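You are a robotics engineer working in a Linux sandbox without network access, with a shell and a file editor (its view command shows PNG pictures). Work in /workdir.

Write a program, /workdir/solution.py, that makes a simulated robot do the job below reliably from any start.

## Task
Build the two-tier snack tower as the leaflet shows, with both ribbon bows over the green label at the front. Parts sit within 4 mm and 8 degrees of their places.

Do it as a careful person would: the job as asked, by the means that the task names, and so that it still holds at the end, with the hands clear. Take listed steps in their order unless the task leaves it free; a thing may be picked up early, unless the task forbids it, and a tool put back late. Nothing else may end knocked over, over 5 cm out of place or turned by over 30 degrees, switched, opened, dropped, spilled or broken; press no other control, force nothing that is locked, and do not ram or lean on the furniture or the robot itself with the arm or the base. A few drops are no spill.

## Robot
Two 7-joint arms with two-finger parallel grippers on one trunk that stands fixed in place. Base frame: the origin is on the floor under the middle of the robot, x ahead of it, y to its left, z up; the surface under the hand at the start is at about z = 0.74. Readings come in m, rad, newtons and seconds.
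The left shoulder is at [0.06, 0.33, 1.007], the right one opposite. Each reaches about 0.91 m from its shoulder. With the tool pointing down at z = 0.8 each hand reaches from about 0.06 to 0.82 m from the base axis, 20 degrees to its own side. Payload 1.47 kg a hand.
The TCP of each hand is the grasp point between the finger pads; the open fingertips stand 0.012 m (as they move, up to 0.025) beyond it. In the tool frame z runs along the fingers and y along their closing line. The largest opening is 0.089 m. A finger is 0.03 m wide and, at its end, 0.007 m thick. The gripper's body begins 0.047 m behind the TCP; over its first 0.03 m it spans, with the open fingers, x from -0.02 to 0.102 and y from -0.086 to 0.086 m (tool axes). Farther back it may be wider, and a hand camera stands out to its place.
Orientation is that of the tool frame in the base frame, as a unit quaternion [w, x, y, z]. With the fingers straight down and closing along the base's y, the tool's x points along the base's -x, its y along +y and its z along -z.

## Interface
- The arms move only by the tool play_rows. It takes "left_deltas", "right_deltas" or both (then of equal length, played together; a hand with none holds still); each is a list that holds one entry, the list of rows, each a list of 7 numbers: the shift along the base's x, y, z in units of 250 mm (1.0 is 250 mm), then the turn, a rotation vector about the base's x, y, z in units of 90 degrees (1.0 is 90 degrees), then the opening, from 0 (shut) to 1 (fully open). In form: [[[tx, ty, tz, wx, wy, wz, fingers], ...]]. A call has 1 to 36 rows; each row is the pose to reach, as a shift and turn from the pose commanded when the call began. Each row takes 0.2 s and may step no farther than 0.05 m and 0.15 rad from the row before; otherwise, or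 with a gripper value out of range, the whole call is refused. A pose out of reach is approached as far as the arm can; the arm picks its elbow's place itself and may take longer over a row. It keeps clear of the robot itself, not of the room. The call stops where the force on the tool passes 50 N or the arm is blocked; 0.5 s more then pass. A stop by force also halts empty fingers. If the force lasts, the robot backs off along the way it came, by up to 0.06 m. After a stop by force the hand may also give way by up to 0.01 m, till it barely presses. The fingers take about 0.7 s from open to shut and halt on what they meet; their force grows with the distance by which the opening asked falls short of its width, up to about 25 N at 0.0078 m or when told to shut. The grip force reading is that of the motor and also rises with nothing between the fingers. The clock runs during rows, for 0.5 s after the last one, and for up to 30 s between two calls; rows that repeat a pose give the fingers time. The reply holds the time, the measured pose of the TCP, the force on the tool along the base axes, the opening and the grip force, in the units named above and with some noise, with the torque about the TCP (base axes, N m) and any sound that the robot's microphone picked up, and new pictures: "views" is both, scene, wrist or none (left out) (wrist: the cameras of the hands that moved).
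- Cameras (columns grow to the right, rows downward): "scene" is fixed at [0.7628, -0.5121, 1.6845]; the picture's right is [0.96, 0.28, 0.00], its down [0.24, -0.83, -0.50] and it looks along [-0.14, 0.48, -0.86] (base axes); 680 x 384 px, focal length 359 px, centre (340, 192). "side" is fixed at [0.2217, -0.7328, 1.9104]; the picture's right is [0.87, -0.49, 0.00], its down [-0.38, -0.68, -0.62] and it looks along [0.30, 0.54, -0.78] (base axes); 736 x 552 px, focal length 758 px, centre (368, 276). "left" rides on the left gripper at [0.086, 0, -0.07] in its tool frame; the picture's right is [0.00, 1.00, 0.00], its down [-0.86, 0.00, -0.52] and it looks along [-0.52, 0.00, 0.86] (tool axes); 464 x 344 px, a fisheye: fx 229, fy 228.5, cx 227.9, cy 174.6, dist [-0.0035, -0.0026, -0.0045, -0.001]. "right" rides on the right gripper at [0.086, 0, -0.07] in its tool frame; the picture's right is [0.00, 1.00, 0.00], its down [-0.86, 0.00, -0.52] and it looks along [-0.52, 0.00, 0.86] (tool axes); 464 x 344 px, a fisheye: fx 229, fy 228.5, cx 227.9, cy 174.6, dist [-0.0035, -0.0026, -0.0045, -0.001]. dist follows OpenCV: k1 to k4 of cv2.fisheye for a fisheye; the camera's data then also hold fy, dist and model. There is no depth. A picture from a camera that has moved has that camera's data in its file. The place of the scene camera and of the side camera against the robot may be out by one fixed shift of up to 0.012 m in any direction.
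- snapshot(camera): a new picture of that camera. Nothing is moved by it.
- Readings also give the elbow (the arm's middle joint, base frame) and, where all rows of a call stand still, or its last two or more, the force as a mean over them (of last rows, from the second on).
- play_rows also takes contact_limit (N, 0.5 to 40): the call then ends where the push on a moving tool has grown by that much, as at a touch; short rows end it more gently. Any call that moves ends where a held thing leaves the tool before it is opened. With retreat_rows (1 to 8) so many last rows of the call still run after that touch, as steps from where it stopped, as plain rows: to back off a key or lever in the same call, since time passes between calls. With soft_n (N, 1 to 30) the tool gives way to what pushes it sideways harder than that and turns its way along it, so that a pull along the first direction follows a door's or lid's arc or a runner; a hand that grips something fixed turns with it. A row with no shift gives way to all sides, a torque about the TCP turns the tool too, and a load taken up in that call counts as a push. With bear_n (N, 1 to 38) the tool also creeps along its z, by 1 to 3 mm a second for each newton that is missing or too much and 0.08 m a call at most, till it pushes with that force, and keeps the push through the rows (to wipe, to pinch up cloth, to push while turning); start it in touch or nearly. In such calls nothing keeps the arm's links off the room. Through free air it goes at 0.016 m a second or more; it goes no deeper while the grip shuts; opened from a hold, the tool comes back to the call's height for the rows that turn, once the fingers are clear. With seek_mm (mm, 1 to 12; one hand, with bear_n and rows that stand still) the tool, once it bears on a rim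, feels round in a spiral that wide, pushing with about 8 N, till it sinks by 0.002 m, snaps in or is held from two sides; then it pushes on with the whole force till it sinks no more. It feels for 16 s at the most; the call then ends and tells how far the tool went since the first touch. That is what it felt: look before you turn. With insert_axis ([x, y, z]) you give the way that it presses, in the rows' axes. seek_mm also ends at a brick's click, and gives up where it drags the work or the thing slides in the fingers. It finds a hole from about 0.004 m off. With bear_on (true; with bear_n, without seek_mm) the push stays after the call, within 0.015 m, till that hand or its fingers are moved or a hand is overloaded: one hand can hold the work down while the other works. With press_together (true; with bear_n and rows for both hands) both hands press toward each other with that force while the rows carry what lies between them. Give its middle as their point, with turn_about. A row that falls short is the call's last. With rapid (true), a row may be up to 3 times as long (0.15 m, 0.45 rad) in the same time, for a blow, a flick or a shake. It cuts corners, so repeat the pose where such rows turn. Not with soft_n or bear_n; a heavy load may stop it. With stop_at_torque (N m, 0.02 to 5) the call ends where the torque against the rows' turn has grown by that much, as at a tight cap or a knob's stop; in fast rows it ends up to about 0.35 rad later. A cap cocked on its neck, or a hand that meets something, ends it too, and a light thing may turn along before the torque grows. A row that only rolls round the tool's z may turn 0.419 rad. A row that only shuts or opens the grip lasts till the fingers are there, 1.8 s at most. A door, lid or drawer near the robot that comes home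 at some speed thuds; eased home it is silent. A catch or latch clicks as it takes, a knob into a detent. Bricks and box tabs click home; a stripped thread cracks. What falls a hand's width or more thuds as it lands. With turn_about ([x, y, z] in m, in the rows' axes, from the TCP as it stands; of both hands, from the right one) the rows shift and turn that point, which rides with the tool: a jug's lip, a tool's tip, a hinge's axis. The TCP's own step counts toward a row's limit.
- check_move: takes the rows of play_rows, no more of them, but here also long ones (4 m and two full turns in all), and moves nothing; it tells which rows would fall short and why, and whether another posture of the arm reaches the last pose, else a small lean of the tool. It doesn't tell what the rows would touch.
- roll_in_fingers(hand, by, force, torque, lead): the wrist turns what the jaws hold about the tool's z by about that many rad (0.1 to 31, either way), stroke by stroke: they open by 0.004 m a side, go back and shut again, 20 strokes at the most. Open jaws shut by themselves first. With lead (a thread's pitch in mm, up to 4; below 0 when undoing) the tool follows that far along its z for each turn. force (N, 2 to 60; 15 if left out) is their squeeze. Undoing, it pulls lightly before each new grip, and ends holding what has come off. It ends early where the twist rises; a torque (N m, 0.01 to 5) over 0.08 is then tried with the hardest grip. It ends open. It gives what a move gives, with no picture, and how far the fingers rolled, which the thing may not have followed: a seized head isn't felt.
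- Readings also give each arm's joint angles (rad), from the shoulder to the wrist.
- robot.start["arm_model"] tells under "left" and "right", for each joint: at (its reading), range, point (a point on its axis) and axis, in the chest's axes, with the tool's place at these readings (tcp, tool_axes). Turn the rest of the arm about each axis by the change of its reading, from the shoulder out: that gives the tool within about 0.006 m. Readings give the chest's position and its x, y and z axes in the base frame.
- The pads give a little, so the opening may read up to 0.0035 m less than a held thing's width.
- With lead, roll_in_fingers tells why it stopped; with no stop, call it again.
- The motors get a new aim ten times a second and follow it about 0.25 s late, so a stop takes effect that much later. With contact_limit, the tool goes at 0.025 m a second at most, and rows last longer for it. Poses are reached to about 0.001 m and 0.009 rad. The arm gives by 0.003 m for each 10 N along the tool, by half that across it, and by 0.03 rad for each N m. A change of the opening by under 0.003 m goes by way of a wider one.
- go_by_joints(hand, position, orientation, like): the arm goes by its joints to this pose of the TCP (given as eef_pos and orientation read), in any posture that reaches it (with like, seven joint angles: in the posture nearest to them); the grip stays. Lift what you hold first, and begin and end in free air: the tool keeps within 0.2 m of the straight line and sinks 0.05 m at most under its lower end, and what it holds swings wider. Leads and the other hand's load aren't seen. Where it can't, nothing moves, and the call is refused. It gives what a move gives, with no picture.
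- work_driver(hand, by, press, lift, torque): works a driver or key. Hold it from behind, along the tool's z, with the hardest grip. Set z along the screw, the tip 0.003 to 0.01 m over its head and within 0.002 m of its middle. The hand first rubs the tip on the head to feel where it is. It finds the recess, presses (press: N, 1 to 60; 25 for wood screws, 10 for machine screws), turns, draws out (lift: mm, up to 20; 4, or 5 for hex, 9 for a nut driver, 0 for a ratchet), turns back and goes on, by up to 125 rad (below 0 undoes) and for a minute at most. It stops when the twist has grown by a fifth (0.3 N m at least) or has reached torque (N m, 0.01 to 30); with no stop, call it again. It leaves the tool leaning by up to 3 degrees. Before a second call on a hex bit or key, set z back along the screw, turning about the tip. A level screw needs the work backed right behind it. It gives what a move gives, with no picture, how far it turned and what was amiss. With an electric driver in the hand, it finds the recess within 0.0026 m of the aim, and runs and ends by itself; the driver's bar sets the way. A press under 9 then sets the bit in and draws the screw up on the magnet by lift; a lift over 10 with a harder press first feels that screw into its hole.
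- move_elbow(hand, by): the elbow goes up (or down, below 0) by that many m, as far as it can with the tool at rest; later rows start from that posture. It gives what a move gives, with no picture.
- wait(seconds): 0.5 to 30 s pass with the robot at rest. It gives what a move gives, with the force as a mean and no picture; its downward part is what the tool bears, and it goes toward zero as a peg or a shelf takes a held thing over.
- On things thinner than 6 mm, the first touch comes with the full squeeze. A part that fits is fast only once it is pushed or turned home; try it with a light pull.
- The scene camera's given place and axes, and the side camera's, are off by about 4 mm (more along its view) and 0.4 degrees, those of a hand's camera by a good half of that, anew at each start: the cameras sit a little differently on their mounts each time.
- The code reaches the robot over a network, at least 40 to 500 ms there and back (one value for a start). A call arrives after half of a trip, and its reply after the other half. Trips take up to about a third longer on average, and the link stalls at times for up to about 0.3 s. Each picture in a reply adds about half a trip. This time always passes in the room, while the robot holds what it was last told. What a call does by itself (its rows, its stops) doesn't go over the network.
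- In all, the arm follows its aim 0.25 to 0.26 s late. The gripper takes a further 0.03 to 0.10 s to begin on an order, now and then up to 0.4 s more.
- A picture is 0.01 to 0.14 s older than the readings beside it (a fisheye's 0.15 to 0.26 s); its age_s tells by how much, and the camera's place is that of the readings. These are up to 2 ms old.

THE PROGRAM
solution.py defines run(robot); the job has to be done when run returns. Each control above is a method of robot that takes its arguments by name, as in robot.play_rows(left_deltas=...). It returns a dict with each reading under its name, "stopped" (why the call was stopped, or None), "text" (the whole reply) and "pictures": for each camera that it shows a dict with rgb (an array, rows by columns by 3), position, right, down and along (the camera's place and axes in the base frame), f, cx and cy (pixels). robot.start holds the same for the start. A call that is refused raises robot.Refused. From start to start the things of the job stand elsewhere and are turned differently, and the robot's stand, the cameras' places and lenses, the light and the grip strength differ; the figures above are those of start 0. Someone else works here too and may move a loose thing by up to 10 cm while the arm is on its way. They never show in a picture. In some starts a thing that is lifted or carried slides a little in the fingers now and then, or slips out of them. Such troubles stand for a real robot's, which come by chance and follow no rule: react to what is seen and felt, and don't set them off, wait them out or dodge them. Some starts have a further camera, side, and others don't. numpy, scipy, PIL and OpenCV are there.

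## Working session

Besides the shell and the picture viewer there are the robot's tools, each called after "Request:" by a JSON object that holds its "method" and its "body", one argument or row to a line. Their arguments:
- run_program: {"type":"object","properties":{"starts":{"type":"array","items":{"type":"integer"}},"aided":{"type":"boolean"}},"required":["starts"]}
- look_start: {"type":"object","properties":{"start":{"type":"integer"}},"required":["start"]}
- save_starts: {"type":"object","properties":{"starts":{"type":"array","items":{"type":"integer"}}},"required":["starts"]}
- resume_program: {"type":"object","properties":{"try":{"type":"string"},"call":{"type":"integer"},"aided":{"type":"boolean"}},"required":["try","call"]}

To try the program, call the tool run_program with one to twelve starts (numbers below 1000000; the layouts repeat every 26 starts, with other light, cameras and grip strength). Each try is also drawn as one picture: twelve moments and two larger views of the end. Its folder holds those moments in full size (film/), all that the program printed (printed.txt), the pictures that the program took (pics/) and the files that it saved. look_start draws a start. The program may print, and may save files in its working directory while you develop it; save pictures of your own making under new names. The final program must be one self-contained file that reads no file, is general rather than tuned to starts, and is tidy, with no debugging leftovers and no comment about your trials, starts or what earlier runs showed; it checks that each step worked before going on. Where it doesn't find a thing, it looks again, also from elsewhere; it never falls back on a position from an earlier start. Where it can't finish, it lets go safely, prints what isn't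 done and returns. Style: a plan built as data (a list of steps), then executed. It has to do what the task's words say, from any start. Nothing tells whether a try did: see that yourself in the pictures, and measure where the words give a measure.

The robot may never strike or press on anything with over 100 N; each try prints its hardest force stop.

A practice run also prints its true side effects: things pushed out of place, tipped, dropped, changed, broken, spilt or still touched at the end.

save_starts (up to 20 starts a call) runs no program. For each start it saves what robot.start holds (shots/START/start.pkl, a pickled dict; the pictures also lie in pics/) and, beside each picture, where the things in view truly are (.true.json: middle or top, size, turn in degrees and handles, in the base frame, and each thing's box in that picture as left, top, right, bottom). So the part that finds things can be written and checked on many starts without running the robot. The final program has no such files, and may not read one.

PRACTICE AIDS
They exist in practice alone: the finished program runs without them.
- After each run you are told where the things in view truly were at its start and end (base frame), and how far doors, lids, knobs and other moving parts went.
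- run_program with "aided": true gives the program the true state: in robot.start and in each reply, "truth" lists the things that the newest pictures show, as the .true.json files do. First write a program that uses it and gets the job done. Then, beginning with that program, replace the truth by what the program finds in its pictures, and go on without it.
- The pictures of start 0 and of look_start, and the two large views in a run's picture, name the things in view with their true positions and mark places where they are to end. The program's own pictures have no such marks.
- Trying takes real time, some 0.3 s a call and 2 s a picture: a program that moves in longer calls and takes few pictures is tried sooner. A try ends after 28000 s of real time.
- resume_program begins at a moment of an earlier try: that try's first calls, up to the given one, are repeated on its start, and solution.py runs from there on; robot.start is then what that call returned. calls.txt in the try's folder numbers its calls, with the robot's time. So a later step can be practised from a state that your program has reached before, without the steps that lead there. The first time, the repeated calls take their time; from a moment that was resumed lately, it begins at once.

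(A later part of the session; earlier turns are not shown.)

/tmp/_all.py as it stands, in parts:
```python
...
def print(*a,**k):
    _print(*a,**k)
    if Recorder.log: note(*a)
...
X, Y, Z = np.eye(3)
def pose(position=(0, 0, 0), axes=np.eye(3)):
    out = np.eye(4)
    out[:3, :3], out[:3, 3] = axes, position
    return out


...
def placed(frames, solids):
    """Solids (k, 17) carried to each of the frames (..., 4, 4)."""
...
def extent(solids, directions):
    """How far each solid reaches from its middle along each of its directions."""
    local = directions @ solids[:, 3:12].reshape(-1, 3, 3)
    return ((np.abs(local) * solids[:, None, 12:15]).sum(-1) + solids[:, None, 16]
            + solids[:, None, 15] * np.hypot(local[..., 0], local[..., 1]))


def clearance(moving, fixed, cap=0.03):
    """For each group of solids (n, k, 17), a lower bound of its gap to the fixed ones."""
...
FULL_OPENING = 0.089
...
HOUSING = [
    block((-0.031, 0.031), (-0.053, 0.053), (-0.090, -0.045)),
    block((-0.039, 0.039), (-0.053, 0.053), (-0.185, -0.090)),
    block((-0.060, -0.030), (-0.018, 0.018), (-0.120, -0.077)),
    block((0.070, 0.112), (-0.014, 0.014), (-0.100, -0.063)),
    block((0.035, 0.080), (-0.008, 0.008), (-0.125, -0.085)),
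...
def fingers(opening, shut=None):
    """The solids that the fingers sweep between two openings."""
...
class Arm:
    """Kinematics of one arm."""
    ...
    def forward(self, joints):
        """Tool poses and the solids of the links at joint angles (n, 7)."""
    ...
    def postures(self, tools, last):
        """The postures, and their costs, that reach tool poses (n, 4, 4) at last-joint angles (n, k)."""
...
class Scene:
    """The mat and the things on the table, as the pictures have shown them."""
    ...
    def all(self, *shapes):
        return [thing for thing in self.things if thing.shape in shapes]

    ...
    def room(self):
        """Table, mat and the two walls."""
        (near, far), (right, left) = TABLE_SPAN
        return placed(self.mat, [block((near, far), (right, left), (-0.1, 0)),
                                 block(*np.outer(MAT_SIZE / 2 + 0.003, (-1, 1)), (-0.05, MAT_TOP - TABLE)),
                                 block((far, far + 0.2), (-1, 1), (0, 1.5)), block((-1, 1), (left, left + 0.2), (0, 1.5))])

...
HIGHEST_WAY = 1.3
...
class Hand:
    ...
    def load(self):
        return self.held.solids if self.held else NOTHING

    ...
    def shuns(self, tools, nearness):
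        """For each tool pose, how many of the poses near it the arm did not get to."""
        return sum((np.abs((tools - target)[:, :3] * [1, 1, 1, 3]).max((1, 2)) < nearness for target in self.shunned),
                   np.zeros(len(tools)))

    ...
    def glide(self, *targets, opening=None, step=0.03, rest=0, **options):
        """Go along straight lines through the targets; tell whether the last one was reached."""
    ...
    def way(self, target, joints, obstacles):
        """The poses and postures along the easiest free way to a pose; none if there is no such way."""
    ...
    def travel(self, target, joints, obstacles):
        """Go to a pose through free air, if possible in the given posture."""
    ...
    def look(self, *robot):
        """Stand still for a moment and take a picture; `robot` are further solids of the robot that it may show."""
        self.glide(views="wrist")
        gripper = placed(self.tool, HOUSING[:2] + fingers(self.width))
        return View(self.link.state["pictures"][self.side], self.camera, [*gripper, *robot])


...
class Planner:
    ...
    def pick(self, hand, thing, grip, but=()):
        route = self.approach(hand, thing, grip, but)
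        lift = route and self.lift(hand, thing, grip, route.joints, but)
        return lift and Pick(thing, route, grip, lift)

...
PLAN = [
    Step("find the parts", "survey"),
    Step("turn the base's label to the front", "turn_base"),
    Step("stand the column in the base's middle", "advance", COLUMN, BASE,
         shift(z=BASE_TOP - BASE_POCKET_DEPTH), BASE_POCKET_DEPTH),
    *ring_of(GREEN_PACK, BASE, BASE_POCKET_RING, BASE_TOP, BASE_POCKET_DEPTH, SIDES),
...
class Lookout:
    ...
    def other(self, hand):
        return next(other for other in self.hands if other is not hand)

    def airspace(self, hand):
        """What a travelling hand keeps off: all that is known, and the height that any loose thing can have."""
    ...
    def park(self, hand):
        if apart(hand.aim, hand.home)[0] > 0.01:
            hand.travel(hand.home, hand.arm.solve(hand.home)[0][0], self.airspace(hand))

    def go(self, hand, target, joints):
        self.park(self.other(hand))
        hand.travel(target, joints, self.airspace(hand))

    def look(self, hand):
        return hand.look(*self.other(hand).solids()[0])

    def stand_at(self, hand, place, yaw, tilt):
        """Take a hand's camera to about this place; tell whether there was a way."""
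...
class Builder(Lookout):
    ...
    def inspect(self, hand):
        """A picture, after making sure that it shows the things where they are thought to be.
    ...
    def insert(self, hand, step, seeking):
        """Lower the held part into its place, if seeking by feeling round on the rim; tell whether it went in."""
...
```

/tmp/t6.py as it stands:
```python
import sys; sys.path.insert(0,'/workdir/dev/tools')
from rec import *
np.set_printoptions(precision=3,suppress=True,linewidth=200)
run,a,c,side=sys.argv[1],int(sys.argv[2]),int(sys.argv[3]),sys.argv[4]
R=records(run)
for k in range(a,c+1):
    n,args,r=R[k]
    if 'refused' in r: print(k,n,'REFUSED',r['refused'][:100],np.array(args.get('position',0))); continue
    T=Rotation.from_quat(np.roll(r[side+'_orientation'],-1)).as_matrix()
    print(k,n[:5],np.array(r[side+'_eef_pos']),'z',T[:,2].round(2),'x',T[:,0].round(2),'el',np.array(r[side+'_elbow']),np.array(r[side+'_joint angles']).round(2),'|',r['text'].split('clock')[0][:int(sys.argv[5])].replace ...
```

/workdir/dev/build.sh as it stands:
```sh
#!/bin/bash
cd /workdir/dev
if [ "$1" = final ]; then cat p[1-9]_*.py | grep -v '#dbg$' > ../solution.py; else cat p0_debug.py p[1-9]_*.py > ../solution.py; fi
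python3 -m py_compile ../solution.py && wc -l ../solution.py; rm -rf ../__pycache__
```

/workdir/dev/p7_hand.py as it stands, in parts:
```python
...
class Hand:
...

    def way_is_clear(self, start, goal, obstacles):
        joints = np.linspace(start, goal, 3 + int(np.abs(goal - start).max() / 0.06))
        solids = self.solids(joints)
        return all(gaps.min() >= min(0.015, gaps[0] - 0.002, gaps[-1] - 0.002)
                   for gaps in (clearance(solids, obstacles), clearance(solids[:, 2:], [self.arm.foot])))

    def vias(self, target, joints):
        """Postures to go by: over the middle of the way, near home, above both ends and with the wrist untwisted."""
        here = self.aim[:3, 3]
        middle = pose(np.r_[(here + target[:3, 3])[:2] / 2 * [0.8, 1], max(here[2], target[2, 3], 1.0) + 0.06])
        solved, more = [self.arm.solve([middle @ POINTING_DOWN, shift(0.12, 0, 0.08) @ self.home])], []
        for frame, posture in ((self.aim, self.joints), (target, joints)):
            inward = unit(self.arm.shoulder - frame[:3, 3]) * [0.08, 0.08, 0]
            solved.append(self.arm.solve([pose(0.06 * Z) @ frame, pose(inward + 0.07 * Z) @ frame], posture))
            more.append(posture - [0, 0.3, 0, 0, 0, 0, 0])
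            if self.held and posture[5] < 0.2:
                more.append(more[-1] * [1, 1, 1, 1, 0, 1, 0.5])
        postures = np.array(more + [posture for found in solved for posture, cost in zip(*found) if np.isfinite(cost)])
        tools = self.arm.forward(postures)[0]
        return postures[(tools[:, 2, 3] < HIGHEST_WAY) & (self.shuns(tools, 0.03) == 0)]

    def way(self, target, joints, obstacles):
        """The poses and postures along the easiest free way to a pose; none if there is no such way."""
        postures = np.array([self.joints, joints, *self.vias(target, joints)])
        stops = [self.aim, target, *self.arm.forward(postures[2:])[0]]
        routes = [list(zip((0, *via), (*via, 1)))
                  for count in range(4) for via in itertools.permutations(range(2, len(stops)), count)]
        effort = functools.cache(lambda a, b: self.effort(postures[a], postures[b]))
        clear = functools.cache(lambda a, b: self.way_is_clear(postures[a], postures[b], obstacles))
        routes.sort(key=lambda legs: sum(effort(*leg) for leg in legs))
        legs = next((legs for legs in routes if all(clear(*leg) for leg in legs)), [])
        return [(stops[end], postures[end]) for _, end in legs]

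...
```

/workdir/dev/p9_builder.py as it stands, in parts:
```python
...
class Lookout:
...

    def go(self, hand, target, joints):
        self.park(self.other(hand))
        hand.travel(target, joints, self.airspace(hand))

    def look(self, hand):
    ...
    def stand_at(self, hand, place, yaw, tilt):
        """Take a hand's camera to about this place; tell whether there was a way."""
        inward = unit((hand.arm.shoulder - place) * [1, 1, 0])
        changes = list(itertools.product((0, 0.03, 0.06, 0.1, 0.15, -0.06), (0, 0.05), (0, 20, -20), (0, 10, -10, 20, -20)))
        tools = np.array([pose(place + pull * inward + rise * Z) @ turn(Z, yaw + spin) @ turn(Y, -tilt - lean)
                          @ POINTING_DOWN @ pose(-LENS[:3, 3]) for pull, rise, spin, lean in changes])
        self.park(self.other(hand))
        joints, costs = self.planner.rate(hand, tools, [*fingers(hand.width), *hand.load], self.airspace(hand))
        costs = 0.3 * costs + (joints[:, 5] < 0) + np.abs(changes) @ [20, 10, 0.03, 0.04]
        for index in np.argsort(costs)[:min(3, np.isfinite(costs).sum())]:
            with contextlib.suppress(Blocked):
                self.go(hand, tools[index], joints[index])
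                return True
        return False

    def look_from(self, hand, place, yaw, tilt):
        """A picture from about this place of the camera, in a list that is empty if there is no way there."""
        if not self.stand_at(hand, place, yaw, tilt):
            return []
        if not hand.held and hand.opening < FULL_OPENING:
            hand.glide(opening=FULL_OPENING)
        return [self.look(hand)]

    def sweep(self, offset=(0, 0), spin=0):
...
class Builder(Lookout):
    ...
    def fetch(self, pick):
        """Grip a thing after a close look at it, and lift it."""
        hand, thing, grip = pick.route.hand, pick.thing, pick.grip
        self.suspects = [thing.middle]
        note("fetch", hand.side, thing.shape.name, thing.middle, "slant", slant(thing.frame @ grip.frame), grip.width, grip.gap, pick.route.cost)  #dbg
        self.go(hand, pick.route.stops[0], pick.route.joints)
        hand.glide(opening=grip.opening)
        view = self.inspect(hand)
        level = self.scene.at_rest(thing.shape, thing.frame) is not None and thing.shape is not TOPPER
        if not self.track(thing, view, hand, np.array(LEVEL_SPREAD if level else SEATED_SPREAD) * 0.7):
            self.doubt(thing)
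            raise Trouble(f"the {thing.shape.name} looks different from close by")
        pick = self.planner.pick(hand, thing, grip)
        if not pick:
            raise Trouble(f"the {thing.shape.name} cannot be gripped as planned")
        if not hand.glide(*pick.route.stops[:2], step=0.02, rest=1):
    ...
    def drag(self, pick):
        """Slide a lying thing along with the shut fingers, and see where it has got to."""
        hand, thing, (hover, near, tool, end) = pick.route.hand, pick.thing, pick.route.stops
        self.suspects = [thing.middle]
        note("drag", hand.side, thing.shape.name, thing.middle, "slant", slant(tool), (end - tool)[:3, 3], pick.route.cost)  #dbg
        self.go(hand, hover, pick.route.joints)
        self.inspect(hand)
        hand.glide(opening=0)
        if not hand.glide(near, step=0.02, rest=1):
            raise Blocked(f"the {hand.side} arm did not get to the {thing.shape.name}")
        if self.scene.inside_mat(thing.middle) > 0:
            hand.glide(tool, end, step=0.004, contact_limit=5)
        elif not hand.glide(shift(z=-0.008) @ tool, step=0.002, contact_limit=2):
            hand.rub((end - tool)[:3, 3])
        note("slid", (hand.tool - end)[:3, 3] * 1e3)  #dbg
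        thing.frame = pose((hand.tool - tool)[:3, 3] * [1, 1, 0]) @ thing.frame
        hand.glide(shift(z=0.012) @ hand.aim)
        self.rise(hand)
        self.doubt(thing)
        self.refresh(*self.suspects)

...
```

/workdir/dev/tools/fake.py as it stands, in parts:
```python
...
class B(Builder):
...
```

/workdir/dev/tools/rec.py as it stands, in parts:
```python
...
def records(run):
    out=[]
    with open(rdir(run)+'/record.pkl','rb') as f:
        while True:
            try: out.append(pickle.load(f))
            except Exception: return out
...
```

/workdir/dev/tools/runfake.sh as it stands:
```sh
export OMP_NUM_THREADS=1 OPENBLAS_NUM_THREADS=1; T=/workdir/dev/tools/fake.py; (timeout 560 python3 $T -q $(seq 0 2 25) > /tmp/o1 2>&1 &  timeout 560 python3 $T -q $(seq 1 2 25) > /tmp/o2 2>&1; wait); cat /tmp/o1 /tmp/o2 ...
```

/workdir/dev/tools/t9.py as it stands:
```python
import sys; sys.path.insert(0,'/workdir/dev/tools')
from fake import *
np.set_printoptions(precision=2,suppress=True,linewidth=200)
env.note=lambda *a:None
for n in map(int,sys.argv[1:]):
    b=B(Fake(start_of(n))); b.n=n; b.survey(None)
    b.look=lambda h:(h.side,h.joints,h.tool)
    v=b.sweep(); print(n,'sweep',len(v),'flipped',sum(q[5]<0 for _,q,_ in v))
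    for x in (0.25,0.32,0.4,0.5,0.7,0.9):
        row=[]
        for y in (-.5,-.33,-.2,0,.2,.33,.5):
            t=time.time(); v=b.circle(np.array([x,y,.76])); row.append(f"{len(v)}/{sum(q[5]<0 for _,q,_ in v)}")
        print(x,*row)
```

```bash
cd /workdir/dev; python3 - <<'EOF'
import sys; sys.path.insert(0,'tools'); from ed import *
sub('p7','''    def way_is_clear(self, start, goal, obstacles):
        joints = np.linspace(start, goal, 3 + int(np.abs(goal - start).max() / 0.06))
        solids = self.solids(joints)
        return all(gaps.min() >= min(0.015, gaps[0] - 0.002, gaps[-1] - 0.002)
                   for gaps in (clearance(solids, obstacles), clearance(solids[:, 2:], [self.arm.foot])))

    def vias(self, target, joints):
''','''    def gaps(self, joints, obstacles):
        """For postures (n, 7): the room to the obstacles, and that between the arm's far half and its own foot."""
        solids = self.solids(joints)
        return np.c_[clearance(solids, obstacles), clearance(solids[:, 2:], [self.arm.foot])]

    def way_is_clear(self, start, goal, obstacles):
        gaps = self.gaps(np.linspace(start, goal, 3 + int(np.abs(goal - start).max() / 0.06)), obstacles)
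        return (gaps >= np.minimum(0.015, gaps[[0, -1]].min(0) - 0.002)).all()

    def vias(self, target, joints, obstacles):
''')
sub('p7','''        return postures[(tools[:, 2, 3] < HIGHEST_WAY) & (self.shuns(tools, 0.03) == 0)]
''','''        free = self.gaps(postures, obstacles).min(1) > 0.008
        return postures[free & (tools[:, 2, 3] < HIGHEST_WAY) & (self.shuns(tools, 0.03) == 0)]
''')
sub('p7','''*self.vias(target, joints)])''','''*self.vias(target, joints, obstacles)])''')
sub('p9','''    def go(self, hand, target, joints):
        self.park(self.other(hand))
        hand.travel(target, joints, self.airspace(hand))
''','''    def go(self, hand, target, joints, opening=None):
        """Travel to a pose. The fingers go to a narrower opening before the way, and to a wider one after it."""
        self.park(self.other(hand))
        if opening is not None and opening < hand.opening:
            hand.glide(opening=opening)
        hand.travel(target, joints, self.airspace(hand))
        if opening is not None and opening > hand.opening:
            hand.glide(opening=opening)
''')
sub('p9','''        """Take a hand's camera to about this place; tell whether there was a way."""
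''','''        """Take a hand's camera to about this place, with empty fingers wide open; tell whether there was a way."""
        opening = None if hand.held else FULL_OPENING
''')
sub('p9','''[*fingers(hand.width), *hand.load], self.airspace(hand))''','''[*fingers(opening or hand.width), *hand.load], self.airspace(hand))''')
sub('p9','''                self.go(hand, tools[index], joints[index])
''','''                self.go(hand, tools[index], joints[index], opening)
''')
sub('p9','''        if not self.stand_at(hand, place, yaw, tilt):
            return []
        if not hand.held and hand.opening < FULL_OPENING:
            hand.glide(opening=FULL_OPENING)
        return [self.look(hand)]
''','''        return [self.look(hand)] if self.stand_at(hand, place, yaw, tilt) else []
''')
sub('p9','''        self.go(hand, pick.route.stops[0], pick.route.joints)
        hand.glide(opening=grip.opening)
''','''        self.go(hand, pick.route.stops[0], pick.route.joints, grip.opening)
''')
sub('p9','''        self.go(hand, hover, pick.route.joints)
        self.inspect(hand)
        hand.glide(opening=0)
''','''        self.go(hand, hover, pick.route.joints, 0)
        self.inspect(hand)
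''')
EOF
./build.sh; bash tools/runfake.sh | paste - - | cut -c1-150; timeout 200 python3 tools/t9.py 3 2>&1 | tail -8
```

```text
2378 ../solution.py
== 0: left 0 picks 18 x0 cpu 15 clock 428	== 2: left 0 picks 18 x0 cpu 15 clock 445
== 4: left 0 picks 25 x1 cpu 28 clock 674	== 6: left 0 picks 20 x0 cpu 20 clock 506
== 8: left 0 picks 22 x0 cpu 25 clock 580	== 10: left 0 picks 20 x1 cpu 18 clock 507
== 12: left 0 picks 18 x0 cpu 16 clock 390	== 14: left 0 picks 20 x0 cpu 17 clock 496
== 16: left 0 picks 19 x0 cpu 17 clock 457	== 18: left 0 picks 20 x0 cpu 19 clock 498
== 20: left 0 picks 18 x0 cpu 17 clock 422	== 22: left 0 picks 21 x0 cpu 19 clock 531
== 24: left 0 picks 22 x0 cpu 28 clock 576	== 1: left 0 picks 18 x0 cpu 14 clock 402
== 3: left 0 picks 25 x0 cpu 28 clock 691	== 5: left 0 picks 20 x0 cpu 14 clock 490
== 7: left 0 picks 19 x0 cpu 18 clock 455	== 9: left 0 picks 21 x1 cpu 20 clock 512
== 11: left 0 picks 21 x0 cpu 18 clock 504	== 13: left 0 picks 23 x1 cpu 26 clock 615
== 15: left 0 picks 20 x0 cpu 19 clock 470	== 17: left 0 picks 18 x0 cpu 16 clock 421
== 19: left 0 picks 22 x1 cpu 22 clock 560	== 21: left 0 picks 20 x0 cpu 19 clock 485
== 23: left 0 picks 20 x0 cpu 16 clock 486	== 25: left 0 picks 22 x1 cpu 20 clock 556
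3 sweep 10 flipped 0
0.25 2/0 2/0 2/0 3/0 2/0 2/0 1/0
0.32 2/0 2/0 2/0 3/0 2/0 2/0 2/0
0.4 3/0 3/0 3/0 3/0 3/0 3/0 3/0
0.5 3/0 3/0 3/0 3/0 3/0 3/0 3/0
0.7 3/0 3/0 3/0 3/0 3/0 3/0 2/0
0.9 3/0 3/0 3/0 3/0 3/0 3/0 2/0
```

```bash
cd /workdir/dev; cat > tools/scan.py <<'EOF'
import sys; sys.path.insert(0,'/workdir/dev/tools')
from rec import *
np.set_printoptions(precision=2,suppress=True,linewidth=200)
for d in sorted(sum((glob.glob(f'/workdir/runs/{p}*') for p in sys.argv[1:]),[])):
    n=os.path.basename(d); R=records(n); arms={s:Arm(R[0][2],s) for s in('left','right')}; sc=Scene(PLAN); out=[]; last=-9; least=1; prev=R[0][2]
    for k,(name,args,r) in enumerate(R):
        if 'refused' in r or not k: continue
        if '_state' in r and r['_state']['mat'] is not None: sc.mat=r['_state']['mat']
        side=args.get('hand') or ('left' if 'left_deltas' in args else 'right')
        F=np.linalg.norm(r[side+'_force']); g=1
        if sc.mat is not None:
            q=np.linspace(prev[side+'_joint angles'],r[side+'_joint angles'],8); t,l=arms[side].forward(q)
            g=clearance(np.concatenate([l,placed(t,[*HOUSING,*fingers(r[side+'_gripper_width'])])],1),sc.room()[2:],0.1).min(); least=min(least,g)
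        prev=r
        odd=(F>5.5 and not args.get('bear_n')) or g<0.004 or 'blocked' in str(r['stopped'])
        if odd and k>last+3: out.append(f"{k}:{name[:2]} F{F:.0f} g{g*1e3:.0f}"+(' BL' if 'blocked' in str(r['stopped']) else '')+(' c' if args.get('contact_limit') else ''))
        if odd: last=k
    print(n,f'wall {least*1e3:.0f}',*out[:8],sep=' | ')
EOF
python3 tools/scan.py 019 020 023 | cut -c1-170
```

```text
019_start27 | wall 82
019_start32 | wall 30
019_start37 | wall 31
019_start41 | wall 52
019_start48 | wall 23
019_start49 | wall 70
019_start50 | wall 22
019_start83 | wall 50
020_start28 | wall 67
020_start33 | wall 86
020_start36 | wall 22
020_start38 | wall 78
020_start39 | wall 23
020_start40 | wall 23
020_start42 | wall 86 | 1:go F1 g1000 BL
020_start43 | wall 99
020_start46 | wall 41
020_start47 | wall 20
020_start51 | wall 28
020_start60 | wall 75
023_start104 | wall 92
023_start105 | wall 85
023_start106 | wall 63
023_start107 | wall -22 | 157:pl F1 g16 BL | 327:go F1 g2 | 397:pl F1 g16 BL | 589:pl F1 g-17 BL
023_start108 | wall 23
023_start109 | wall 100
023_start110 | wall 28
023_start111 | wall 89
023_start112 | wall 100
023_start113 | wall 70
023_start114 | wall 80
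023_start115 | wall 30
```

```bash
cd /workdir/dev; python3 /tmp/t6.py 020_start42 1 4 right 200 | cut -c1-330; python3 - <<'EOF'
import sys; sys.path.insert(0,'/workdir/dev/tools')
from rec import *
R=records('020_start42'); print(R[1][1], R[1][2]['stopped']); r=R[0][2]
for s in ('left','right'): print(r[s+'_eef_pos'],r[s+'_joint angles'], R[1][2][s+'_joint angles'])
EOF
head -5 ../runs/020_start42/notes.txt | cut -c1-200; grep -i "side eff" ../runs/020_start42/*.txt | head -2
```

```text
1 go_by [ 0.437 -0.154  1.016] z [ 0.  0. -1.] x [-1.  0.  0.] el [ 0.089 -0.402  1.296] [ 1.42 -0.34 -0.87  2.11 -0.27  1.26 -2.48] | 
2 go_by [ 0.437 -0.153  1.017] z [ 0.  0. -1.] x [-1.  0.  0.] el [ 0.089 -0.402  1.296] [ 1.42 -0.34 -0.87  2.11 -0.27  1.26 -2.48] | 
3 go_by [ 0.436 -0.153  1.017] z [ 0.  0. -1.] x [-1.  0.  0.] el [ 0.089 -0.402  1.296] [ 1.42 -0.34 -0.87  2.11 -0.27  1.26 -2.48] | 
4 go_by [ 0.421 -0.177  0.953] z [ 0.57  0.   -0.82] x [0.82 0.   0.57] el [-0.017 -0.415  1.282] [ 0.72 -0.57 -0.27  2.77 -0.9   0.51  1.16] | 
{'hand': 'left', 'position': [0.41128380012688404, 0.22422594049610806, 1.0728452731658362], 'orientation': [0.011273166430876263, -0.00034715910712084213, 0.9886606875831072, -0.14974257920469317], 'like': [1.499, -0.974, -0.894, 2.187, -0.513, 1.436, -2.339]} stopped (left hand): the arm was blocked (forearm on something outside); the commanded pose is now the measured one
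[0.4119, 0.2109, 1.0308] [1.499, -0.674, -0.894, 2.187, -0.513, 1.436, -2.339] [1.478, -0.899, -0.888, 2.187, -0.494, 1.424, -2.365]
[0.4366, -0.1533, 1.0165] [1.421, -0.339, -0.866, 2.11, -0.269, 1.265, -2.475] [1.421, -0.337, -0.866, 2.11, -0.269, 1.265, -2.475]
[0] STEP find the parts 0
[0] mat [ 0.6212 -0.0564  0.74  ]
[1] short left [ 0.0012 -0.0036 -0.0066] stopped (left hand): the arm was blocked (forearm on something outside); the commanded pos [-0.2 -0.1  0.5]
[2] short left [ 0.14 -0.11  0.04] stopped (left hand): the arm was blocked (forearm on something outside); the commanded pos [-0.5  0.  -0.1]
[2] posture [ 1.4  -0.85 -0.85  2.2  -0.44  1.41 -2.35] [ 0.   -0.97 -0.    2.6  -0.    1.51 -0.  ]
```

```bash
cd /workdir/dev; cat > tools/t10.py <<'EOF'
import sys; sys.path.insert(0,'/workdir/dev/tools')
from fake import *
from rec import records
np.set_printoptions(precision=2,suppress=True,linewidth=200)
env.note=lambda *a:None
class F(Fake):
    def go_by_joints(s,hand,position,orientation,like):
        q=np.linspace(s.st[f'{hand}_joint angles'],like,15); h=[x for x in s.b.hands if x.side==hand][0]
        s.log.append(round(1e3*clearance(h.solids(q),s.b.scene.room()[2:],0.1).min()))
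        return super().go_by_joints(hand,position,orientation,like)
seen=set(); out=[]
for d in sorted(glob.glob('/workdir/runs/0[12]*')):
    n=os.path.basename(d); k=int(n.split('start')[1])
    if k in seen or int(n[:3])<14 or not os.path.exists(d+'/record.pkl'): continue
    seen.add(k)
    with open(d+'/record.pkl','rb') as f:
        st=pickle.load(f)[2]; mat=None
        while mat is None:
            r=pickle.load(f)[2]; mat=r.get('_state',{}).get('mat')
    rb=F(st); b=B(rb); rb.b=b; rb.log=[]; b.scene.mat=mat
    g0=round(1e3*clearance(b.hands[1].solids(),b.scene.room()[2:],0.1).min())
    try: b.park(b.hands[1])
    except Trouble as e: rb.log.append(str(e))
    if g0<45 or min(x for x in rb.log if not isinstance(x,str))<30 or isinstance(rb.log[-1],str): print(k,g0,rb.log)
print(len(seen))
EOF
python3 tools/t10.py 2>&1 | tail -30 | paste - - -
```

```text
0 23 [18, 100]	5 26 [26]	29 -10 [-10]
31 27 [27]	83 33 [33]	33 -39 [-39, 84]
36 43 [31]	38 -7 [-7, 100, 100]	42 24 [24, 100]
46 1 [1, 100]	51 6 [6]	53 -4 [-4, 100, 100]
59 6 [6]	75 29 [29]	111 20 [20]
112 26 [25]	115 27 [18, 100]	55
```

```bash
cd /workdir/dev; python3 - <<'EOF'
import sys; sys.path.insert(0,'/workdir/dev/tools')
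from rec import *
np.set_printoptions(precision=3,suppress=True,linewidth=200)
def show_(run,ks):
    R=records(run); mats=[r['_state']['mat'] for _,_,r in R if '_state' in r and r['_state']['mat'] is not None]
    a=Arm(R[0][2],'left')
    for k in ks:
        r=R[k][2]; t,l=a.forward([r['left_joint angles']]); l=l[0]
        ymax=(l[:,1]+extent(l,Y[None,None])[:,0])
        print(run,k,'mat',mats[0][1,3].round(3),mats[-1][1,3].round(3),'wall',(mats[-1][1,3]+.67).round(3),'elbow',np.array(r['left_elbow']),'ymax',ymax,'bend',l[1,:3]*2-np.array(r['left_elbow']),str(r.get('stopped'))[-110:-60])
show_('020_start33',[0]); show_('015_start29',[0]); show_('020_start38',[0]); show_('021_start53',[0]); show_('020_start42',[0,1,2]); show_('023_start107',[157,159,161,397,400,589])
EOF
```

```text
020_start33 0 mat -0.021 -0.011 wall 0.659 elbow [0.151 0.564 1.166] ymax [0.644 0.689 0.664 0.404 0.38 ] bend [0.186 0.608 1.22 ] 
015_start29 0 mat -0.053 -0.052 wall 0.618 elbow [-0.036  0.249  1.273] ymax [0.41  0.332 0.52  0.566 0.585] bend [-0.041  0.252  1.356] 
020_start38 0 mat 0.031 0.035 wall 0.705 elbow [0.14  0.575 1.154] ymax [0.656 0.709 0.684 0.483 0.45 ] bend [0.181 0.63  1.195] 
021_start53 0 mat 0.031 0.037 wall 0.707 elbow [0.161 0.57  1.144] ymax [0.653 0.705 0.68  0.458 0.427] bend [0.203 0.628 1.188] 
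020_start42 0 mat -0.056 -0.06 wall 0.61 elbow [0.091 0.493 1.255] ymax [0.57  0.59  0.565 0.345 0.314] bend [0.122 0.506 1.325] 
020_start42 1 mat -0.056 -0.06 wall 0.61 elbow [0.08  0.542 1.215] ymax [0.621 0.656 0.631 0.412 0.381] bend [0.114 0.576 1.277] ed (left hand): the arm was blocked (forearm on so
020_start42 2 mat -0.056 -0.06 wall 0.61 elbow [0.065 0.534 1.226] ymax [0.612 0.645 0.62  0.413 0.38 ] bend [0.094 0.562 1.289] ed (left hand): the arm was blocked (forearm on so
023_start107 157 mat -0.052 -0.049 wall 0.621 elbow [-0.138  0.52   1.123] ymax [0.601 0.605 0.58  0.379 0.353] bend [-0.109  0.525  1.199] 11 (left hand): the arm was blocked (forearm on so
023_start107 159 mat -0.052 -0.049 wall 0.621 elbow [-0.146  0.521  1.105] ymax [0.601 0.608 0.583 0.375 0.358] bend [-0.12   0.529  1.182]  6 (left hand): the arm was blocked (forearm on so
023_start107 161 mat -0.052 -0.049 wall 0.621 elbow [-0.181  0.448  1.135] ymax [0.527 0.527 0.497 0.36  0.348] bend [-0.166  0.441  1.209]  3 (left hand): the arm was blocked (forearm on so
023_start107 397 mat -0.052 -0.049 wall 0.621 elbow [-0.107  0.523  1.162] ymax [0.604 0.605 0.58  0.343 0.364] bend [-0.1    0.526  1.24 ] 19 (left hand): the arm was blocked (forearm on so
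023_start107 400 mat -0.052 -0.049 wall 0.621 elbow [-0.165  0.505  1.084] ymax [0.587 0.598 0.573 0.389 0.367] bend [-0.173  0.52   1.162]  1 (left hand): the arm was blocked (forearm on so
023_start107 589 mat -0.052 -0.049 wall 0.621 elbow [-0.15   0.525  1.079] ymax [0.607 0.637 0.612 0.44  0.406] bend [-0.129  0.559  1.147] stopped in row 11 (left hand): the
```

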